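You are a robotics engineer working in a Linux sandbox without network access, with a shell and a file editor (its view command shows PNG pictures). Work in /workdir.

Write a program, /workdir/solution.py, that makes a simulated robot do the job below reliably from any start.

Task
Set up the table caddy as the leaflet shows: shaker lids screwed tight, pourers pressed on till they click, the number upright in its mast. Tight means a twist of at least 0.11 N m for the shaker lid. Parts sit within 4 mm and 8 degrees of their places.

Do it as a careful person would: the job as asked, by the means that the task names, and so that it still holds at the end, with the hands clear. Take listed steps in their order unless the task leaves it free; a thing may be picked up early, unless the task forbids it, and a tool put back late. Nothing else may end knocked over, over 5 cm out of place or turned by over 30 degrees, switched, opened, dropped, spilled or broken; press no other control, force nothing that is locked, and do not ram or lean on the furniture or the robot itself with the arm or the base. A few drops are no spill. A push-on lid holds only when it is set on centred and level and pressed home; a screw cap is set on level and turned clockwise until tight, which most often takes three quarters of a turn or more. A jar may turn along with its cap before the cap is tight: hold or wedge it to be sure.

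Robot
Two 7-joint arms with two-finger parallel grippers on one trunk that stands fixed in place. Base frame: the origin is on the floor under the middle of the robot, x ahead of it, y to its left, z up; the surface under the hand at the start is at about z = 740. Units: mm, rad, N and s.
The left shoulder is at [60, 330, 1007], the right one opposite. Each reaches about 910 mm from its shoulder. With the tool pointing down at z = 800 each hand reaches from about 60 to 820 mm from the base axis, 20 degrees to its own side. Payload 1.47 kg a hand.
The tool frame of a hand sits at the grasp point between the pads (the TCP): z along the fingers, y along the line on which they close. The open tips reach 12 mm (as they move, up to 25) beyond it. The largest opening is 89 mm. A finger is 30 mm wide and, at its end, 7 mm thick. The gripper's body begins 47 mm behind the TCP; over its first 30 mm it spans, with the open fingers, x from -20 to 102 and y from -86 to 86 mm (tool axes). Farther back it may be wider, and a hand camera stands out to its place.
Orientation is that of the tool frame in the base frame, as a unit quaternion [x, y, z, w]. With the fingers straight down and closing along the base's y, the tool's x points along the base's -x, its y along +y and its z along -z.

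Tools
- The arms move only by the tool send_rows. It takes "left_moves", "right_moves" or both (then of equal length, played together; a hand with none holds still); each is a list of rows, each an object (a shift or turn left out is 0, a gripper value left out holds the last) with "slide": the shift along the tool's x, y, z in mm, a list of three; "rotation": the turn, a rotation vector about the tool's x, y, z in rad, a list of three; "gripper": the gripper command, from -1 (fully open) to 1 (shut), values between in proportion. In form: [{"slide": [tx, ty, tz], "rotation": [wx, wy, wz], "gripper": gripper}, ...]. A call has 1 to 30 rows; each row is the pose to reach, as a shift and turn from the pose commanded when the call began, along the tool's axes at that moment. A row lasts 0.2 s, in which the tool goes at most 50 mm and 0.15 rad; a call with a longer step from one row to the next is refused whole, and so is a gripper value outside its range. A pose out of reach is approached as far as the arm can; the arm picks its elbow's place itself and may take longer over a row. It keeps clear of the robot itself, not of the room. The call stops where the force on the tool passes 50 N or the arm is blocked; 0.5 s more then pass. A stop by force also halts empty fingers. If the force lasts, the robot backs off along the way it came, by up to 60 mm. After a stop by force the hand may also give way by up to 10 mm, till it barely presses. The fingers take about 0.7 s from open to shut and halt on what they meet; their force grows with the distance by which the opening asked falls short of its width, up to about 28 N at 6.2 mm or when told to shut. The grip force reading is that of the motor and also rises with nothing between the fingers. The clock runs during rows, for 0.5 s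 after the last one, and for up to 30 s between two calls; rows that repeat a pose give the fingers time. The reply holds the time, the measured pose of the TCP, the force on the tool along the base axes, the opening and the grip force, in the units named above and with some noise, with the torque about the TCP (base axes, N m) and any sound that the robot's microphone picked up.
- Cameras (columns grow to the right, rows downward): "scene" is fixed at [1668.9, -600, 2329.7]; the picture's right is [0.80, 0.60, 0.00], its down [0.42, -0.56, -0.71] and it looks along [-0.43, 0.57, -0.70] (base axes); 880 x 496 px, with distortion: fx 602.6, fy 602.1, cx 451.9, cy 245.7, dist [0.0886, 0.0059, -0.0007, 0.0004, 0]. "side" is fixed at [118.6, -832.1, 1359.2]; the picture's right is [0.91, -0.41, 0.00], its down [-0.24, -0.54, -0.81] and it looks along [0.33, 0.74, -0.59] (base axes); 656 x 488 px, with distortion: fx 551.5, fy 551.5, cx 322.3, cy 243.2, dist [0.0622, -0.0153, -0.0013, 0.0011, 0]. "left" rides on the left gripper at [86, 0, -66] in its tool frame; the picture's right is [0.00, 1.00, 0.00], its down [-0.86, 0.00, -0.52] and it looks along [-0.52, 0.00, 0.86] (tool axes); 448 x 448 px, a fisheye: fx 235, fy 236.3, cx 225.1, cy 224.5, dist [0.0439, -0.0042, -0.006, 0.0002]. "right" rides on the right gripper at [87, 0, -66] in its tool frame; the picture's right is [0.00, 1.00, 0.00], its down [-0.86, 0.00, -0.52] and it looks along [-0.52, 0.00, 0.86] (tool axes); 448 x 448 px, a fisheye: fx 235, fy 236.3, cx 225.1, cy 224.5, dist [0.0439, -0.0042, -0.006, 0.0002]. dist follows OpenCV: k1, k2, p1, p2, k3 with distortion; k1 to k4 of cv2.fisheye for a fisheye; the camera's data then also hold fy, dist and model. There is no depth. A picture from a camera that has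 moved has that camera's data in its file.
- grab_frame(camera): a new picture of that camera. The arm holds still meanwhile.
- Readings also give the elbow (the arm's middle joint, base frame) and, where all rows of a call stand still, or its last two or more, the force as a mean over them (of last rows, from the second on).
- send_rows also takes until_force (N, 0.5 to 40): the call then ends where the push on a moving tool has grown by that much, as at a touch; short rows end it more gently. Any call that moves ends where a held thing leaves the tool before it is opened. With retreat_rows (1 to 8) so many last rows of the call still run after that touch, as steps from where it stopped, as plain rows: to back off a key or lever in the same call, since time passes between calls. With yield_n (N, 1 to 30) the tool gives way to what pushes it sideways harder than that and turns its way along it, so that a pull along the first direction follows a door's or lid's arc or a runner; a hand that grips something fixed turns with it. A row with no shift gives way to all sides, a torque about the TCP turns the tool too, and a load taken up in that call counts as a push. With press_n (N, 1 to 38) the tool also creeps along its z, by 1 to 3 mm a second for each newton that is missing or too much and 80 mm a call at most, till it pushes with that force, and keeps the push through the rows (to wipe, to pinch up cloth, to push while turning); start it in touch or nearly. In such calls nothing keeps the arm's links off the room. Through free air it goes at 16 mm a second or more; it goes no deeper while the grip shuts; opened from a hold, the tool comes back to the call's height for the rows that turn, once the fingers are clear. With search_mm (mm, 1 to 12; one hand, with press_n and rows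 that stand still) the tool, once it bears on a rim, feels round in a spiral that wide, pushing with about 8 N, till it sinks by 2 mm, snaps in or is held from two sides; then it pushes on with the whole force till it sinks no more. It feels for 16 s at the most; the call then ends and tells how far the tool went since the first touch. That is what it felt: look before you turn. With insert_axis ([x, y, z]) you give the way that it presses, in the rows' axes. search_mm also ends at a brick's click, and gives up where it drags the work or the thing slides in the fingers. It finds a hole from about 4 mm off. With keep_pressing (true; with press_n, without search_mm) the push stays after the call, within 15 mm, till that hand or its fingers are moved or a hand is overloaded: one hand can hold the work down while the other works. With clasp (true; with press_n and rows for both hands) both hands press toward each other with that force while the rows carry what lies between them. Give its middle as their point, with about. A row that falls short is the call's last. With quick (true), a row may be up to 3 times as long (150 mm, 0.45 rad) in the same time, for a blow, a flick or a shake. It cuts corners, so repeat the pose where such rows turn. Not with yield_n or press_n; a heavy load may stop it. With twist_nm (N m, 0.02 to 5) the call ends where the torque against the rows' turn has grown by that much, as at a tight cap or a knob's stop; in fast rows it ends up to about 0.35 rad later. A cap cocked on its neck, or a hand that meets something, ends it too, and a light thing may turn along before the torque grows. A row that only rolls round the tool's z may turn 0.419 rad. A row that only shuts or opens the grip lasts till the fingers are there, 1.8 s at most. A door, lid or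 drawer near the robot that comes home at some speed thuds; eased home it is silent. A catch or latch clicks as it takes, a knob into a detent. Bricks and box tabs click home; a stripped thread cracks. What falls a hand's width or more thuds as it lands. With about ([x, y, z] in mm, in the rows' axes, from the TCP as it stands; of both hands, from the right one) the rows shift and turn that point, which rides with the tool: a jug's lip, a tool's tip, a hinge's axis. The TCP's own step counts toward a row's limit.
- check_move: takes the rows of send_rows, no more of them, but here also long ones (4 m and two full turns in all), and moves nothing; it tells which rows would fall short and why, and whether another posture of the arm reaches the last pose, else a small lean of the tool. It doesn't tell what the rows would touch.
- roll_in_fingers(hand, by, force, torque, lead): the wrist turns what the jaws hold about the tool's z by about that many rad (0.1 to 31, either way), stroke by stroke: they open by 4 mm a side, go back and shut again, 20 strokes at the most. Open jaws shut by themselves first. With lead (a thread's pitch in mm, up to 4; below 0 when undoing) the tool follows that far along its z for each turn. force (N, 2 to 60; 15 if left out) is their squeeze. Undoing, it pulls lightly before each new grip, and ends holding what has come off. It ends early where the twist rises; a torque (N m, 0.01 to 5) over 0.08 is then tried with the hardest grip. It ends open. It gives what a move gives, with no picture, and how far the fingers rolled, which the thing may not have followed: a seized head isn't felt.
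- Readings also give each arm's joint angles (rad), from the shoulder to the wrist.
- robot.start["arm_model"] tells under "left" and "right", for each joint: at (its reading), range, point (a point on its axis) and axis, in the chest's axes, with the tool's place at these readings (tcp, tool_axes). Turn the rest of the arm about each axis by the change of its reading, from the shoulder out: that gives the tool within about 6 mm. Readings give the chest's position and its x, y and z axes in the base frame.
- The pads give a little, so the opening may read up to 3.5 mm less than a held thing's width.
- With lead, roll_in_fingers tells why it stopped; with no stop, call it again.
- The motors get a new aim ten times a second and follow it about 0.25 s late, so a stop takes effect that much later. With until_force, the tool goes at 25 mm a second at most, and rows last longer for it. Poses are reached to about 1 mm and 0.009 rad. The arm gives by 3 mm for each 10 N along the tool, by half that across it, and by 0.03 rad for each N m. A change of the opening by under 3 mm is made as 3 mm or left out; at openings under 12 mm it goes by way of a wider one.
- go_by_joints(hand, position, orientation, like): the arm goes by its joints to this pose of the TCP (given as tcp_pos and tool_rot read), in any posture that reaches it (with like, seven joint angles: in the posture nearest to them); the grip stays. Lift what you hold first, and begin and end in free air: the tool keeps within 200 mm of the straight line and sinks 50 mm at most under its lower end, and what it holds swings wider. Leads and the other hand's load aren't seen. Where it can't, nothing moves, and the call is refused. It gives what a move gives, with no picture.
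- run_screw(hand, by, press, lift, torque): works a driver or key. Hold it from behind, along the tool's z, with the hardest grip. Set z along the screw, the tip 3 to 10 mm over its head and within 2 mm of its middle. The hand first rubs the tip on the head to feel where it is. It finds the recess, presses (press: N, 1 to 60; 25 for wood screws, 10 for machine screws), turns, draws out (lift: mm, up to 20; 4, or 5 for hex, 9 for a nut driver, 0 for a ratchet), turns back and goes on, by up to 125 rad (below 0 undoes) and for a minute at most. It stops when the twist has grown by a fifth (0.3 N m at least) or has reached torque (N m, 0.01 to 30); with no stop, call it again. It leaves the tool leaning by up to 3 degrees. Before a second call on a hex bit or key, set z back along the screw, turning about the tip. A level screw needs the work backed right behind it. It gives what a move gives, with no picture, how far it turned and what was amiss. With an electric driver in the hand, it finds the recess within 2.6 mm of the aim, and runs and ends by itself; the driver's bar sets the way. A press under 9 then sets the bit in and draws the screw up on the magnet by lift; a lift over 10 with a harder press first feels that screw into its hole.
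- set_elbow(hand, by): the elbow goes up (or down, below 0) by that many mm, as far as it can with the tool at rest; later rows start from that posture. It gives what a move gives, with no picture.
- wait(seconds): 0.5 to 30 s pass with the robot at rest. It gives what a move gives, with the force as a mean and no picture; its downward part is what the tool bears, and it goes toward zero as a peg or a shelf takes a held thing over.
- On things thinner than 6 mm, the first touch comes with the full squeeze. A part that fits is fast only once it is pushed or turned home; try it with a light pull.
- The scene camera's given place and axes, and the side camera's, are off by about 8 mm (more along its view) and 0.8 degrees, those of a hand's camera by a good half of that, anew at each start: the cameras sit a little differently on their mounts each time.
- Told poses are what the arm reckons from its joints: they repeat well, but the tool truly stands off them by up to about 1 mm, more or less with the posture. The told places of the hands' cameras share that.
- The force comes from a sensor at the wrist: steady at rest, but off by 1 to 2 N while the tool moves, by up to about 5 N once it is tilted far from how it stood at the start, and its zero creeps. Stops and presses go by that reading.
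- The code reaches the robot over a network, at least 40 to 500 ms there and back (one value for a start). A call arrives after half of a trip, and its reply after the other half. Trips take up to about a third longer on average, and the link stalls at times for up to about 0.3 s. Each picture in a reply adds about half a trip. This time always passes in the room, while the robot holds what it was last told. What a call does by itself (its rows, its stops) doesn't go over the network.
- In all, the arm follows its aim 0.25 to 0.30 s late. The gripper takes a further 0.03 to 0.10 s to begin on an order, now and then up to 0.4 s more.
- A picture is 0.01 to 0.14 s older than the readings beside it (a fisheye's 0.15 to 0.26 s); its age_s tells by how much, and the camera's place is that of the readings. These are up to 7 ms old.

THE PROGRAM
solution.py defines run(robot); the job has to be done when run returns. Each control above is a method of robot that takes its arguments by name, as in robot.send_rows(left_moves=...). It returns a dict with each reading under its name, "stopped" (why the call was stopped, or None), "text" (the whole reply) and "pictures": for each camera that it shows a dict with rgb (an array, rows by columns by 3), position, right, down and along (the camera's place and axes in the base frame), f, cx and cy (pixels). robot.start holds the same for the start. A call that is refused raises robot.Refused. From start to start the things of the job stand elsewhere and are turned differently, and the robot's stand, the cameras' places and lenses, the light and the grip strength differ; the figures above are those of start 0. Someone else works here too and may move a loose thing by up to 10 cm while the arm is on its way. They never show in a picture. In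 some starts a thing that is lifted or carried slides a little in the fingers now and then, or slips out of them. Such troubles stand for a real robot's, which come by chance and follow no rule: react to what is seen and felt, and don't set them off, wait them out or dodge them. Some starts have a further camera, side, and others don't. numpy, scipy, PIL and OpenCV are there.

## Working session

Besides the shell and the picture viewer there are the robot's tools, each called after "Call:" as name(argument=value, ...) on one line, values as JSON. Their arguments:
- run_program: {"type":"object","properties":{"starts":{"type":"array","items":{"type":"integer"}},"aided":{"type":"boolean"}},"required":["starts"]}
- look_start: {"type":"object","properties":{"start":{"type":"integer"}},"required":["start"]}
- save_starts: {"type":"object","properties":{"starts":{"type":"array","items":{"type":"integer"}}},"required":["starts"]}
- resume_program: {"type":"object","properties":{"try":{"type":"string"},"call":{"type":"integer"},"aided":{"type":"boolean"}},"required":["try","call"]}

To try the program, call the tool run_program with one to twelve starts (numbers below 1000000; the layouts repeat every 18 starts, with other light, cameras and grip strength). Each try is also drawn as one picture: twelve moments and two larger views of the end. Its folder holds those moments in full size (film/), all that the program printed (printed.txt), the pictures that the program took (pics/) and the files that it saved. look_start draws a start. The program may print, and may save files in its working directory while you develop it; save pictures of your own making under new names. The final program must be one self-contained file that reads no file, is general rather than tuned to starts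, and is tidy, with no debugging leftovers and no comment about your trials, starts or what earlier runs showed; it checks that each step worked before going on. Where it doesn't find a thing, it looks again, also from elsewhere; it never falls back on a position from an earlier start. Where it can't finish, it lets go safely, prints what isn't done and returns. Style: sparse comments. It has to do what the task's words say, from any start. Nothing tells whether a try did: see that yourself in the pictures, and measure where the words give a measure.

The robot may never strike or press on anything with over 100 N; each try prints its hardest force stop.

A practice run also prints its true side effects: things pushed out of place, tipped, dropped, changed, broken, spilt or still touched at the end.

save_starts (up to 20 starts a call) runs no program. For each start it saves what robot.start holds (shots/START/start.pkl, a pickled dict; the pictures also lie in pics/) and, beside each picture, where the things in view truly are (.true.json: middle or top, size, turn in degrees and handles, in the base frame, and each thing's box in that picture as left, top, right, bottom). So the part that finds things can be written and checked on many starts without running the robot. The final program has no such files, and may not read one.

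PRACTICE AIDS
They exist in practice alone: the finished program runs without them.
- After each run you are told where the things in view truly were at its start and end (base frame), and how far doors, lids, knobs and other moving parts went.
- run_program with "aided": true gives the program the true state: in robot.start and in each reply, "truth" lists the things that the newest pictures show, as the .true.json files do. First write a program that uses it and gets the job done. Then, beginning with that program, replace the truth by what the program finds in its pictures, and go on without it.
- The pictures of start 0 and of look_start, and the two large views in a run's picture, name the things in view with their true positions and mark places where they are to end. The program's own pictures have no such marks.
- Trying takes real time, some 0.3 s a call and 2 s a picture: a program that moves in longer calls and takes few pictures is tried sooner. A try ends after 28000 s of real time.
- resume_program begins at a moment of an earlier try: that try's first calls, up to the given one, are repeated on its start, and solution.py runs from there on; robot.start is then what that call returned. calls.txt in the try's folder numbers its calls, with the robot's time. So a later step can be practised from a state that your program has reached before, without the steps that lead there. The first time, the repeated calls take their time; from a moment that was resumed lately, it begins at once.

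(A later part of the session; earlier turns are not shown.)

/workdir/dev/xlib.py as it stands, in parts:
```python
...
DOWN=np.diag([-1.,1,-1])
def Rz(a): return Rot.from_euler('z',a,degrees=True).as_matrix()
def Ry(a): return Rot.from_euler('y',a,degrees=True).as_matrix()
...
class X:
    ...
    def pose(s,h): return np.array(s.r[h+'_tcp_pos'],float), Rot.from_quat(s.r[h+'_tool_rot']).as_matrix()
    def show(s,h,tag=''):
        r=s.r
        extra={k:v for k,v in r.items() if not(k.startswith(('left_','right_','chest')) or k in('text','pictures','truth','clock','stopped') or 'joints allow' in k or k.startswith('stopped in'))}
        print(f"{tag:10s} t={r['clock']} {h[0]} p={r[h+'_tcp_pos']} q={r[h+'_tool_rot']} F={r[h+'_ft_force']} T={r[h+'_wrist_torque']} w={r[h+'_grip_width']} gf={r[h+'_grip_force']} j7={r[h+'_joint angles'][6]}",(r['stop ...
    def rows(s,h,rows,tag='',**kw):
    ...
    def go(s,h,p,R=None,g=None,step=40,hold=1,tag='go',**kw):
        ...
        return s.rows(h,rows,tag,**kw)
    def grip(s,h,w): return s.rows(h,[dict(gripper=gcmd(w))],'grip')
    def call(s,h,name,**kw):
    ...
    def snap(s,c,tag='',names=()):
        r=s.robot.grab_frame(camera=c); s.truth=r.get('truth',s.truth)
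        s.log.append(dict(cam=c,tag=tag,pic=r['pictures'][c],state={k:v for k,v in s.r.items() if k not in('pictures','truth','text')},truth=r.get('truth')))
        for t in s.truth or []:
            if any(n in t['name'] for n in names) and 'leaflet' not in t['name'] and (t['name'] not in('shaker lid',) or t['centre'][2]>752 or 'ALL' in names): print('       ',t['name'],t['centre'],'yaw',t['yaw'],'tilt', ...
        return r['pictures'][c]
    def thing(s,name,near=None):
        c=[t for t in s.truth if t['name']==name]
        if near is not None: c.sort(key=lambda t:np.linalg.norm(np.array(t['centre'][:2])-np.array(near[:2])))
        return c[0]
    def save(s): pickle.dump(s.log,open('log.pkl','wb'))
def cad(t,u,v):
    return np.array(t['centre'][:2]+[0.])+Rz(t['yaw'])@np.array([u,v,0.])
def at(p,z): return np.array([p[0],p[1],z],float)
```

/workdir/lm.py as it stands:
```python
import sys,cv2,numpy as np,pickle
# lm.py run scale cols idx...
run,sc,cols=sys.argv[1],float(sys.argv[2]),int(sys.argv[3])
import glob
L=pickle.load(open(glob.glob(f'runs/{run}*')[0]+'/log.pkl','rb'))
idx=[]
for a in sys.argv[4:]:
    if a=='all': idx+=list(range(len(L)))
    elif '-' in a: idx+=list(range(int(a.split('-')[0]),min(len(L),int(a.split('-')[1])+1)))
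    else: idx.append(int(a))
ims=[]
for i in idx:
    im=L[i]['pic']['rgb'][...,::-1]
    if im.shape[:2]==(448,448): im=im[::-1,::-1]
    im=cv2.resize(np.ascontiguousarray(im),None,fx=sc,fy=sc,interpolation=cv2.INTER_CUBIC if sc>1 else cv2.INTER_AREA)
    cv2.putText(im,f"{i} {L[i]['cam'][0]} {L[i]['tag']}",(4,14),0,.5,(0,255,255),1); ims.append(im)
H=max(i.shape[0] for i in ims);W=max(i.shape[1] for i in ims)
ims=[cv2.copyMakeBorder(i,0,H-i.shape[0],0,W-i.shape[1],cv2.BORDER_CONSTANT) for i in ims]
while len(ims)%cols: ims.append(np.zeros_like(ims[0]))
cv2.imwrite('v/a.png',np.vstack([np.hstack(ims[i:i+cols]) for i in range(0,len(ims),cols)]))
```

```bash
cd /workdir; cut -c1-330 runs/008*/printed.txt | sed 's/q=.*F=/F=/' | awk '/^ /{printf " |%s %s %s %s yaw %s", $1,$3,$4,$5,$7; next}{printf "\n%s",$0}'
```

```text
grip       t=156.5 r p=[286.1, -59.2, 829.2] F=[0.1, -0.1, 0.1] T=[0.0, 0.02, 0.01] w=59.6 gf=0.0 j7=1.299  
turn       t=159.0 r p=[285.8, -59.4, 827.3] F=[-0.1, -0.3, -0.1] T=[0.03, 0.0, 0.02] w=59.6 gf=0.0 j7=-1.614  
go         t=161.7 r p=[285.9, -58.7, 830.0] F=[0.1, 0.0, 0.1] T=[-0.03, 0.02, 0.01] w=59.6 gf=0.0 j7=-0.606  
grip       t=163.6 r p=[285.7, -58.9, 830.0] F=[0.0, 0.0, 0.2] T=[-0.04, 0.02, 0.01] w=46.7 gf=27.6 j7=-0.607   |herb [286.0, -58.0, 785.0] yaw -71.0 |shaker [286.0, -58.0, 819.0] yaw -167.0
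turn       t=166.3 r p=[285.2, -58.4, 829.8] F=[-2.8, -2.2, 4.3] T=[-0.03, 0.1, 0.09] w=46.7 gf=28.0 j7=-0.318   |herb [285.0, -58.0, 785.0] yaw -78.0 |shaker [285.0, -58.0, 819.0] yaw 176.0
turn       t=168.9 r p=[285.1, -58.4, 829.7] F=[-1.8, -1.4, 3.5] T=[0.01, 0.11, 0.1] w=46.7 gf=28.1 j7=-0.024   |herb [285.0, -58.0, 785.0] yaw -94.0 |shaker [285.0, -58.0, 819.0] yaw 159.0
turn       t=171.6 r p=[285.8, -58.3, 829.8] F=[-2.4, -1.4, 5.7] T=[-0.07, 0.06, 0.06] w=46.7 gf=27.8 j7=0.269   |herb [285.0, -58.0, 785.0] yaw -108.0 |shaker [286.0, -58.0, 819.0] yaw 142.0
turn       t=174.3 r p=[285.1, -58.2, 829.5] F=[-3.6, -2.4, 8.7] T=[-0.09, 0.15, 0.17] w=46.7 gf=28.1 j7=0.559   |herb [285.0, -58.0, 785.0] yaw -117.0 |shaker [285.0, -58.0, 819.0] yaw 125.0
turn       t=176.9 r p=[285.5, -58.1, 829.2] F=[-4.1, -2.9, 10.9] T=[-0.09, 0.11, 0.12] w=46.7 gf=27.6 j7=0.86   |herb [285.0, -58.0, 785.0] yaw -133.0 |shaker [285.0, -57.0, 819.0] yaw 108.0
turn       t=179.6 r p=[285.9, -58.9, 827.5] F=[-2.3, -3.3, 10.1] T=[-0.15, 0.1, 0.12] w=46.5 gf=26.5 j7=1.157   |herb [284.0, -58.0, 785.0] yaw -140.0 |shaker [285.0, -58.0, 819.0] yaw 97.0
turn       t=182.2 r p=[285.8, -59.3, 827.1] F=[-2.9, -5.9, 13.6] T=[-0.19, 0.3, 0.16] w=46.0 gf=26.6 j7=1.452   |herb [284.0, -57.0, 785.0] yaw -155.0 |shaker [284.0, -57.0, 819.0] yaw 81.0
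grip       t=184.9 r p=[285.9, -59.2, 827.1] F=[0.4, 0.2, 0.1] T=[-0.04, 0.08, 0.0] w=60.0 gf=0.1 j7=1.454  
go         t=189.4 r p=[286.2, -57.6, 827.2] F=[-0.1, 0.2, 0.1] T=[-0.04, 0.0, 0.01] w=60.0 gf=0.1 j7=-0.611  
grip       t=191.2 r p=[286.0, -57.7, 827.2] F=[0.0, 0.2, 0.1] T=[-0.04, 0.02, 0.01] w=46.7 gf=27.9 j7=-0.609   |herb [286.0, -58.0, 785.0] yaw -156.0 |shaker [286.0, -58.0, 819.0] yaw 81.0
turn       t=193.6 r p=[285.7, -57.5, 827.2] F=[-1.8, -3.2, 7.7] T=[-0.16, -0.05, 0.15] w=46.7 gf=27.8 j7=-0.443   |herb [285.0, -58.0, 785.0] yaw -166.0 |shaker [285.0, -58.0, 819.0] yaw 71.0
turn       t=195.8 r p=[286.7, -57.3, 827.4] F=[0.1, -1.5, 6.2] T=[-0.17, -0.1, 0.08] w=46.7 gf=27.5 j7=-0.262   |herb [285.0, -57.0, 786.0] yaw -178.0 |shaker [286.0, -57.0, 819.0] yaw 59.0
turn       t=198.0 r p=[288.0, -57.8, 827.5] F=[2.3, -3.9, 7.7] T=[-0.22, -0.26, 0.14] w=46.7 gf=27.4 j7=-0.099   |herb [285.0, -58.0, 786.0] yaw 171.0 |shaker [287.0, -58.0, 820.0] yaw 48.0
grip       t=200.3 r p=[287.8, -58.0, 827.5] F=[0.2, 0.1, -0.1] T=[-0.03, 0.03, 0.0] w=59.6 gf=0.0 j7=-0.094  
go         t=202.5 r p=[284.7, -58.3, 827.8] F=[0.2, 0.2, -0.1] T=[-0.03, 0.03, 0.01] w=59.6 gf=0.1 j7=-0.62  
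grip       t=204.3 r p=[284.7, -58.3, 827.9] F=[0.4, -0.3, 0.2] T=[0.02, 0.08, 0.01] w=46.5 gf=27.2 j7=-0.618   |herb [284.0, -58.0, 785.0] yaw 171.0 |shaker [284.0, -58.0, 819.0] yaw 48.0
go         t=206.4 r p=[284.8, -58.1, 827.9] F=[-1.5, -1.2, 5.1] T=[-0.1, 0.04, 0.01] w=46.5 gf=27.8 j7=-0.618  
go         t=208.0 r p=[284.8, -58.1, 827.9] F=[-0.5, -0.9, 6.6] T=[-0.12, 0.1, 0.01] w=46.5 gf=27.5 j7=-0.618  
go         t=209.6 r p=[284.9, -58.0, 827.9] F=[-0.9, -1.7, 9.0] T=[-0.13, 0.17, 0.01] w=46.5 gf=27.6 j7=-0.618  
go         t=211.0 r p=[285.0, -57.8, 827.9] F=[-2.1, -2.8, 11.2] T=[-0.11, 0.12, 0.01] w=46.5 gf=28.0 j7=-0.618  
go         t=212.5 r p=[285.2, -57.8, 827.9] F=[-2.8, -3.7, 14.1] T=[-0.14, 0.15, 0.02] w=46.5 gf=28.0 j7=-0.616  
go         t=214.1 r p=[285.4, -57.7, 827.8] F=[-4.2, -5.6, 18.6] T=[-0.17, 0.18, 0.03] w=46.5 gf=27.7 j7=-0.616  
go         t=215.5 r p=[285.5, -57.7, 827.7] F=[-4.0, -6.2, 22.4] T=[-0.17, 0.13, 0.03] w=46.0 gf=27.5 j7=-0.616   |herb [285.0, -58.0, 785.0] yaw 171.0 |shaker [285.0, -58.0, 819.0] yaw 48.0
grip       t=218.2 r p=[285.2, -58.2, 827.9] F=[0.2, 0.1, -0.1] T=[-0.03, 0.05, 0.01] w=60.0 gf=0.2 j7=-0.616  
go         t=219.6 r p=[284.5, -58.4, 822.6] F=[0.0, -0.2, 0.0] T=[0.01, 0.02, 0.01] w=60.0 gf=0.1 j7=-0.597  
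grip       t=221.4 r p=[284.4, -58.4, 821.7] F=[0.1, -0.1, 0.7] T=[0.0, 0.11, 0.02] w=48.1 gf=27.4 j7=-0.597   |herb [284.0, -58.0, 785.0] yaw 171.0 |shaker [284.0, -58.0, 819.0] yaw 48.0
go         t=223.4 r p=[284.4, -58.3, 821.7] F=[-1.6, -2.0, 5.6] T=[-0.05, 0.03, -0.02] w=48.1 gf=27.6 j7=-0.597  
turn       t=224.7 r p=[284.1, -57.9, 821.9] F=[-2.8, -2.4, 6.9] T=[0.01, 0.19, 0.08] w=48.1 gf=28.3 j7=-0.449   |herb [284.0, -58.0, 785.0] yaw 163.0 |shaker [284.0, -58.0, 819.0] yaw 40.0
go         t=226.7 r p=[284.7, -57.7, 821.8] F=[-3.2, -2.2, 8.2] T=[0.06, 0.29, 0.09] w=48.1 gf=27.3 j7=-0.45  
turn       t=228.0 r p=[284.3, -57.9, 821.5] F=[-4.1, -2.7, 9.6] T=[0.03, 0.31, 0.13] w=48.1 gf=27.9 j7=-0.302   |herb [284.0, -58.0, 785.0] yaw 154.0 |shaker [284.0, -58.0, 819.0] yaw 31.0
go         t=230.2 r p=[284.7, -57.7, 821.5] F=[-3.6, -2.5, 10.3] T=[0.06, 0.31, 0.08] w=48.1 gf=27.9 j7=-0.302  
turn       t=231.6 r p=[285.0, -57.7, 821.8] F=[-1.7, -2.6, 10.1] T=[0.01, 0.26, 0.06] w=48.1 gf=27.7 j7=-0.154   |herb [285.0, -57.0, 785.0] yaw 146.0 |shaker [284.0, -57.0, 819.0] yaw 22.0
go         t=233.6 r p=[285.0, -57.6, 821.9] F=[-1.5, -2.6, 10.1] T=[0.01, 0.25, 0.06] w=48.1 gf=27.5 j7=-0.15  
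turn       t=234.9 r p=[284.6, -57.8, 821.8] F=[-3.6, -4.4, 12.7] T=[0.13, 0.27, 0.17] w=48.1 gf=28.4 j7=-0.01   |herb [284.0, -57.0, 785.0] yaw 137.0 |shaker [284.0, -57.0, 819.0] yaw 14.0
grip       t=237.1 r p=[284.5, -57.8, 821.8] F=[0.0, -0.1, 0.0] T=[-0.01, 0.01, 0.01] w=60.0 gf=0.1 j7=-0.009   |herb [284.0, -58.0, 785.0] yaw 137.0 |shaker [284.0, -58.0, 819.0] yaw 14.0
go         t=239.4 r p=[284.2, -58.0, 899.5] F=[0.0, 0.1, -0.3] T=[-0.04, 0.0, 0.02] w=60.0 gf=0.0 j7=-0.072   |herb [284.0, -58.0, 785.0] yaw 137.0 |shaker [284.0, -58.0, 819.0] yaw 14.0
```

```bash
cd /workdir; python3 - <<'E'
s=open('dev/xlib.py').read()
s=s.replace("    def grip(s","""    def exact(s,h,p,R=None,**kw):
        R=s.cmd[h][1] if R is None else R
        s.go(h,p,R,**kw)
        for i in range(2):
            q,Q=s.pose(h)
            if np.linalg.norm(q-p)<.3 and Rot.from_matrix(Q.T@R).magnitude()<.004: break
            s.cmd[h]=(q,Q); s.go(h,p,R,tag='fix')
    def grip(s""")
s=s.replace("""(r['stopped'] or '')[:110]""","""(r['stopped'] or '')[:70]""").replace(" q={r[h+'_tool_rot']}","")
open('dev/xlib.py','w').write(s)
E
cat > dev/e4.py <<'E'
def run(robot):
    x=X(robot); h='left'; N=['oil','pourer']
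    x.go('right',[400,-400,1000])
    x.go(h,[370,25,900],DOWN); x.snap(h,'oil',N)
    c=x.thing('table caddy'); t=x.thing('oil cruet')
    x.exact(h,at(t['centre'],815),g=70); x.grip(h,0); x.snap(h,'held')
    x.go(h,at(t['centre'],930)); w=cad(c,-68,37)
    x.go(h,at(w,930),Rz(-7)@DOWN); x.exact(h,at(w,855)); x.snap(h,'over',['oil','caddy'])
    c=x.thing('table caddy');w=cad(c,-68,37)
    x.go(h,at(w,810),step=3,until_force=5); x.snap(h,'in',['oil','caddy'])
    x.grip(h,60); x.go(h,at(w,930)); x.snap(h,'done',['oil','caddy'])
    x.go(h,[400,250,1000],DOWN,g=88.8)
    h='right'; th=55
    x.go(h,[383,-478,900],Rz(168)@DOWN); x.snap(h,'pourer',N); t=x.thing('pourer',[383,-478]); o=x.thing('oil cruet')
    R=Rz(t['yaw'])@Ry(th)@DOWN; a=Rz(t['yaw'])[:,0]; off=np.array([-7,0,12.]); cap=np.array(t['centre'])-13*a
    p=cap-R@off
    x.go(h,p+[0,0,60],R,g=55); x.snap(h,'pre',N); x.exact(h,p); x.snap(h,'pre'); x.grip(h,0); x.snap(h,'held',N)
    x.go(h,p+[0,0,180]); x.snap(h,'held',N)
    x.go(h,[383,-400,950],Rz(90)@DOWN)
    R=Rz(45)@Ry(th-90)@DOWN
    x.go(h,at(o['centre'],930)-R@off,R); x.snap(h,'over',N)
    x.exact(h,at(o['centre'],855+8+6)-R@off,R); x.snap(h,'over',N); x.snap('side')
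    x.go(h,at(o['centre'],840)-R@off,step=2,until_force=3); x.snap(h,'on',N)
    x.save()
E
cat dev/xlib.py dev/e4.py > solution.py
```

```text
(no output)
```

Call:
run_program(starts=[0], aided=true)

```text
start 0: the program crashed; ended at 57 s after 39 calls; force stops 0; side effects: tc vinegar top is still touched; picture: runs/009_start0/film.png
truly, at the start (base frame, mm): table caddy middle [349.0, -108.0, 756.0], turned 173.0 degrees; cheese shaker middle [357.0, 268.0, 777.0], turned 34.0 degrees; chili shaker middle [524.0, 119.0, 777.0], turned 66.0 degrees; herb shaker middle [332.0, 129.0, 777.0], turned -65.0 degrees; oil cruet middle [370.0, 25.0, 793.0], turned 67.0 degrees; vinegar cruet middle [510.0, -9.0, 793.0], turned -47.0 degrees; number mast middle [503.0, -245.0, 815.0], turned -96.0 degrees; table number card middle [494.0, -330.0, 776.0], turned -96.0 degrees; shaker lid middle [322.0, -335.0, 749.0], turned -35.0 degrees; shaker lid middle [577.0, -235.0, 749.0], turned 84.0 degrees; shaker lid middle [410.0, -291.0, 749.0], turned -101.0 degrees; pourer middle [300.0, -265.0, 755.0], turned 7.0 degrees; pourer middle [383.0, -478.0, 755.0], turned 168.0 degrees; caddy leaflet middle [692.0, 30.0, 873.0], turned -88.0 degrees; number holder middle [499.0, -290.0, 751.0], turned -96.0 degrees
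truly, at the end (base frame, mm): table caddy middle [349.0, -108.0, 756.0], turned 173.0 degrees; cheese shaker middle [357.0, 268.0, 777.0], turned 34.0 degrees; chili shaker middle [524.0, 119.0, 777.0], turned 66.0 degrees; herb shaker middle [332.0, 129.0, 777.0], turned -65.0 degrees; oil cruet middle [412.0, -154.0, 801.0], turned 60.0 degrees; vinegar cruet middle [510.0, -9.0, 793.0], turned -47.0 degrees; number mast middle [503.0, -245.0, 815.0], turned -96.0 degrees; table number card middle [494.0, -330.0, 776.0], turned -96.0 degrees; shaker lid middle [322.0, -335.0, 749.0], turned -35.0 degrees; shaker lid middle [577.0, -235.0, 749.0], turned 84.0 degrees; shaker lid middle [410.0, -291.0, 749.0], turned -101.0 degrees; pourer middle [300.0, -265.0, 755.0], turned 7.0 degrees; pourer middle [378.0, -393.0, 944.0], turned -85.0 degrees; number holder middle [499.0, -290.0, 751.0], turned -96.0 degrees; pump knob middle [440.0, 435.0, 751.0], turned -90.0 degrees; portion collar middle [340.0, 480.0, 746.0], turned -90.0 degrees
7 at its end (1 is at the shoulder); short by 6.0 mm and 0.105 rad)'}
go         t=51.8 r p=[382.3, -410.4, 949.0] F=[0.0, -0.1, 0.2] T=[0.02, 0.01, 0.01] w=29.7 gf=28.1 j7=3.058  {'right hand out of reach, approached as far as the arm can': 'row 1 (row 1: joint 6, 7 at its end (1 is at the shoulder); short by 24.0 mm and 0.105 rad)'}
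        oil cruet [412.0, -154.0, 801.0] yaw 60.0 tilt 0 [748.0, 855.0]
        pourer [300.0, -265.0, 755.0] yaw 7.0 tilt 90 [740.0, 770.0]
        pourer [380.0, -395.0, 946.0] yaw -84.0 tilt 43 [919.0, 973.0]
go         t=53.4 r p=[381.3, -409.5, 947.6] F=[0.1, -0.2, 0.1] T=[0.04, 0.01, 0.02] w=29.7 gf=27.4 j7=3.061  {'right hand out of reach, approached as far as the arm can': 'row 1 (row 1: joint 6, 7 at its end (1 is at the shoulder); short by 25.0 mm and 0.105 rad)'}
fix        t=54.5 r p=[380.6, -408.8, 947.6] F=[0.0, 0.1, -0.1] T=[-0.02, 0.02, 0.01] w=29.7 gf=28.0 j7=3.063  {'right hand out of reach, approached as far as the arm can': 'row 1 (row 1: joint 6, 7 at its end (1 is at the shoulder); short by 28.0 mm and 0.122 rad)'}
fix        t=55.5 r p=[380.0, -408.1, 946.5] F=[-0.3, 0.2, 0.0] T=[-0.04, -0.04, 0.0] w=29.7 gf=28.1 j7=3.058  {'right hand out of reach, approached as far as the arm can': 'row 1 (row 1: joint 6, 7 at its end (1 is at the shoulder); short by 28.0 mm and 0.122 rad)'}
        oil cruet [412.0, -154.0, 801.0] yaw 60.0 tilt 0 [748.0, 855.0]
        pourer [300.0, -265.0, 755.0] yaw 7.0 tilt 90 [740.0, 770.0]
        pourer [378.0, -393.0, 944.0] yaw -85.0 tilt 42 [917.0, 971.0]
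Traceback (most recent call last):
  File "solution.py", line 80, in run
    x.go(h,at(o['centre'],840)-R@off,step=2,until_force=3); x.snap(h,'on',N)
    ~~~~^^^^^^^^^^^^^^^^^^^^^^^^^^^^^^^^^^^^^^^^^^^^^^^^^^
  File "solution.py", line 33, in go
    return s.rows(h,rows,tag,**kw)
           ~~~~~~^^^^^^^^^^^^^^^^^
  File "solution.py", line 18, in rows
    s.r=s.robot.send_rows(**{h+'_moves':rows},**kw); s.show(h,tag)
        ~~~~~~~~~~~~~~~~~^^^^^^^^^^^^^^^^^^^^^^^^^^
Refused: the rows must be a list of 1 to 30 entries
```

```bash
cd /workdir; cut -c1-250 runs/009*/printed.txt; tail -3 runs/009*/calls.txt; python3 lm.py 009 1 4 0-11 13
```

```text
go         t=1.6 r p=[399.7, -399.5, 999.9] F=[0.1, 0.5, 0.2] T=[-0.09, 0.03, 0.01] w=88.8 gf=0.1 j7=2.59  
go         t=3.5 l p=[369.4, 25.2, 899.6] F=[0.1, 0.1, 0.2] T=[-0.02, 0.02, 0.0] w=88.8 gf=0.1 j7=-2.367  
        oil cruet [370.0, 25.0, 793.0] yaw 67.0 tilt 0 [740.0, 847.0]
        pourer [300.0, -265.0, 755.0] yaw 7.0 tilt 90 [740.0, 770.0]
        pourer [383.0, -478.0, 755.0] yaw 168.0 tilt 90 [740.0, 770.0]
go         t=5.7 l p=[369.9, 25.0, 815.0] F=[0.1, 0.2, 0.2] T=[-0.04, 0.01, 0.01] w=69.9 gf=0.1 j7=-2.346  
grip       t=7.7 l p=[369.9, 25.2, 815.1] F=[0.0, 0.1, 0.1] T=[-0.03, 0.01, 0.01] w=40.7 gf=27.4 j7=-2.347  
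go         t=9.9 l p=[369.7, 25.1, 930.6] F=[0.0, 0.0, -1.8] T=[-0.01, 0.0, 0.0] w=40.7 gf=28.1 j7=-2.372  
go         t=12.2 l p=[411.9, -152.7, 929.4] F=[0.0, -0.1, -2.1] T=[0.02, -0.01, 0.0] w=40.7 gf=27.5 j7=-2.269  
go         t=13.8 l p=[411.5, -152.9, 854.8] F=[0.0, 0.1, -1.9] T=[-0.01, 0.01, 0.0] w=40.7 gf=27.6 j7=-2.253  
fix        t=15.1 l p=[413.1, -153.2, 855.0] F=[-0.3, 0.0, -1.8] T=[0.0, -0.05, -0.01] w=40.7 gf=28.1 j7=-2.262  
fix        t=16.4 l p=[411.7, -153.0, 855.0] F=[-0.1, 0.1, -1.7] T=[-0.01, -0.01, 0.0] w=40.7 gf=27.9 j7=-2.251  
        table caddy [349.0, -108.0, 756.0] yaw 173.0 tilt 0 [740.0, 772.0]
        oil cruet [412.0, -154.0, 833.0] yaw 60.0 tilt 0 [780.0, 887.0]
go         t=20.4 l p=[411.7, -152.8, 823.2] F=[0.0, 0.0, -1.5] T=[0.0, 0.01, 0.0] w=40.7 gf=27.6 j7=-2.243 stopped in row 13 (left hand): the force on the tool changed by as muc 
        table caddy [349.0, -108.0, 756.0] yaw 173.0 tilt 0 [740.0, 772.0]
        oil cruet [412.0, -154.0, 802.0] yaw 60.0 tilt 0 [748.0, 855.0]
grip       t=22.4 l p=[411.9, -153.0, 823.2] F=[-0.1, 0.2, 0.2] T=[-0.03, -0.02, 0.0] w=60.0 gf=0.0 j7=-2.243  
go         t=24.0 l p=[412.0, -152.9, 930.5] F=[0.0, -0.1, 0.0] T=[0.02, 0.0, 0.0] w=60.0 gf=0.0 j7=-2.257  
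        table caddy [349.0, -108.0, 756.0] yaw 173.0 tilt 0 [740.0, 772.0]
        oil cruet [412.0, -154.0, 801.0] yaw 60.0 tilt 0 [748.0, 855.0]
go         t=28.0 l p=[400.1, 250.0, 999.5] F=[0.1, -0.1, 0.1] T=[0.01, 0.01, 0.0] w=88.8 gf=0.1 j7=-2.848  
go         t=33.7 r p=[383.4, -477.8, 900.3] F=[0.1, 0.0, 0.2] T=[-0.01, 0.03, 0.0] w=88.8 gf=0.0 j7=-0.269  
        oil cruet [412.0, -154.0, 801.0] yaw 60.0 tilt 0 [748.0, 855.0]
        pourer [300.0, -265.0, 755.0] yaw 7.0 tilt 90 [740.0, 770.0]
        pourer [383.0, -478.0, 755.0] yaw 168.0 tilt 90 [740.0, 770.0]
go         t=37.1 r p=[390.2, -479.1, 827.5] F=[0.1, -0.2, 0.5] T=[0.01, 0.08, 0.02] w=54.7 gf=0.0 j7=-0.902  
        oil cruet [412.0, -154.0, 801.0] yaw 60.0 tilt 0 [748.0, 855.0]
        pourer [300.0, -265.0, 755.0] yaw 7.0 tilt 90 [740.0, 770.0]
        pourer [383.0, -478.0, 755.0] yaw 168.0 tilt 90 [740.0, 770.0]
go         t=39.1 r p=[390.4, -479.0, 767.8] F=[0.0, 0.2, 0.5] T=[-0.01, 0.07, -0.01] w=54.7 gf=0.1 j7=-1.058  
fix        t=40.4 r p=[389.5, -479.7, 767.2] F=[0.4, -0.1, 0.4] T=[0.01, 0.09, 0.03] w=54.7 gf=0.0 j7=-1.052  
fix        t=41.7 r p=[390.5, -479.1, 767.7] F=[0.0, -0.2, 0.3] T=[0.02, 0.05, 0.04] w=54.7 gf=0.0 j7=-1.058  
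grip       t=43.8 r p=[390.4, -479.1, 767.8] F=[0.1, -0.2, 0.3] T=[0.02, 0.05, 0.03] w=29.7 gf=27.9 j7=-1.058  
        oil cruet [412.0, -154.0, 801.0] yaw 60.0 tilt 0 [748.0, 855.0]
        pourer [300.0, -265.0, 755.0] yaw 7.0 tilt 90 [740.0, 770.0]
        pourer [383.0, -477.0, 755.0] yaw 114.0 tilt 90 [740.0, 770.0]
go         t=46.8 r p=[389.8, -479.3, 947.1] F=[0.0, 0.0, -0.2] T=[-0.01, 0.0, 0.01] w=29.7 gf=27.6 j7=0.838  
        oil cruet [412.0, -154.0, 801.0] yaw 60.0 tilt 0 [748.0, 855.0]
        pourer [300.0, -265.0, 755.0] yaw 7.0 tilt 90 [740.0, 770.0]
        pourer [383.0, -477.0, 935.0] yaw 171.0 tilt 91 [919.0, 950.0]
go         t=50.7 r p=[383.0, -411.7, 949.3] F=[0.1, 0.0, 0.1] T=[-0.01, 0.02, 0.01] w=29.7 gf=28.7 j7=3.063  {'right hand out of reach, approached as far as the arm can': 'row 12 (row 12: joint 6, 7 at its end (1 is at the shoulder); short by 6.0 mm
go         t=51.8 r p=[382.3, -410.4, 949.0] F=[0.0, -0.1, 0.2] T=[0.02, 0.01, 0.01] w=29.7 gf=28.1 j7=3.058  {'right hand out of reach, approached as far as the arm can': 'row 1 (row 1: joint 6, 7 at its end (1 is at the shoulder); short by 24.0 mm 
        oil cruet [412.0, -154.0, 801.0] yaw 60.0 tilt 0 [748.0, 855.0]
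        pourer [300.0, -265.0, 755.0] yaw 7.0 tilt 90 [740.0, 770.0]
        pourer [380.0, -395.0, 946.0] yaw -84.0 tilt 43 [919.0, 973.0]
go         t=53.4 r p=[381.3, -409.5, 947.6] F=[0.1, -0.2, 0.1] T=[0.04, 0.01, 0.02] w=29.7 gf=27.4 j7=3.061  {'right hand out of reach, approached as far as the arm can': 'row 1 (row 1: joint 6, 7 at its end (1 is at the shoulder); short by 25.0 mm 
fix        t=54.5 r p=[380.6, -408.8, 947.6] F=[0.0, 0.1, -0.1] T=[-0.02, 0.02, 0.01] w=29.7 gf=28.0 j7=3.063  {'right hand out of reach, approached as far as the arm can': 'row 1 (row 1: joint 6, 7 at its end (1 is at the shoulder); short by 28.0 mm
fix        t=55.5 r p=[380.0, -408.1, 946.5] F=[-0.3, 0.2, 0.0] T=[-0.04, -0.04, 0.0] w=29.7 gf=28.1 j7=3.058  {'right hand out of reach, approached as far as the arm can': 'row 1 (row 1: joint 6, 7 at its end (1 is at the shoulder); short by 28.0 mm
        oil cruet [412.0, -154.0, 801.0] yaw 60.0 tilt 0 [748.0, 855.0]
        pourer [300.0, -265.0, 755.0] yaw 7.0 tilt 90 [740.0, 770.0]
        pourer [378.0, -393.0, 944.0] yaw -85.0 tilt 42 [917.0, 971.0]
Traceback (most recent call last):
  File "solution.py", line 80, in run
    x.go(h,at(o['centre'],840)-R@off,step=2,until_force=3); x.snap(h,'on',N)
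    ~~~~^^^^^^^^^^^^^^^^^^^^^^^^^^^^^^^^^^^^^^^^^^^^^^^^^^
  File "solution.py", line 33, in go
    return s.rows(h,rows,tag,**kw)
           ~~~~~~^^^^^^^^^^^^^^^^^
  File "solution.py", line 18, in rows
    s.r=s.robot.send_rows(**{h+'_moves':rows},**kw); s.show(h,tag)
        ~~~~~~~~~~~~~~~~~^^^^^^^^^^^^^^^^^^^^^^^^^^
Refused: the rows must be a list of 1 to 30 entries
36 55.5 s send_rows
37 55.9 s grab_frame
38 56.4 s grab_frameTraceback (most recent call last):
  File "/workdir/lm.py", line 5, in <module>
    L=pickle.load(open(glob.glob(f'runs/{run}*')[0]+'/log.pkl','rb'))
                  ~~~~^^^^^^^^^^^^^^^^^^^^^^^^^^^^^^^^^^^^^^^^^^^^^^
FileNotFoundError: [Errno 2] No such file or directory: 'runs/009_start0/log.pkl'
```

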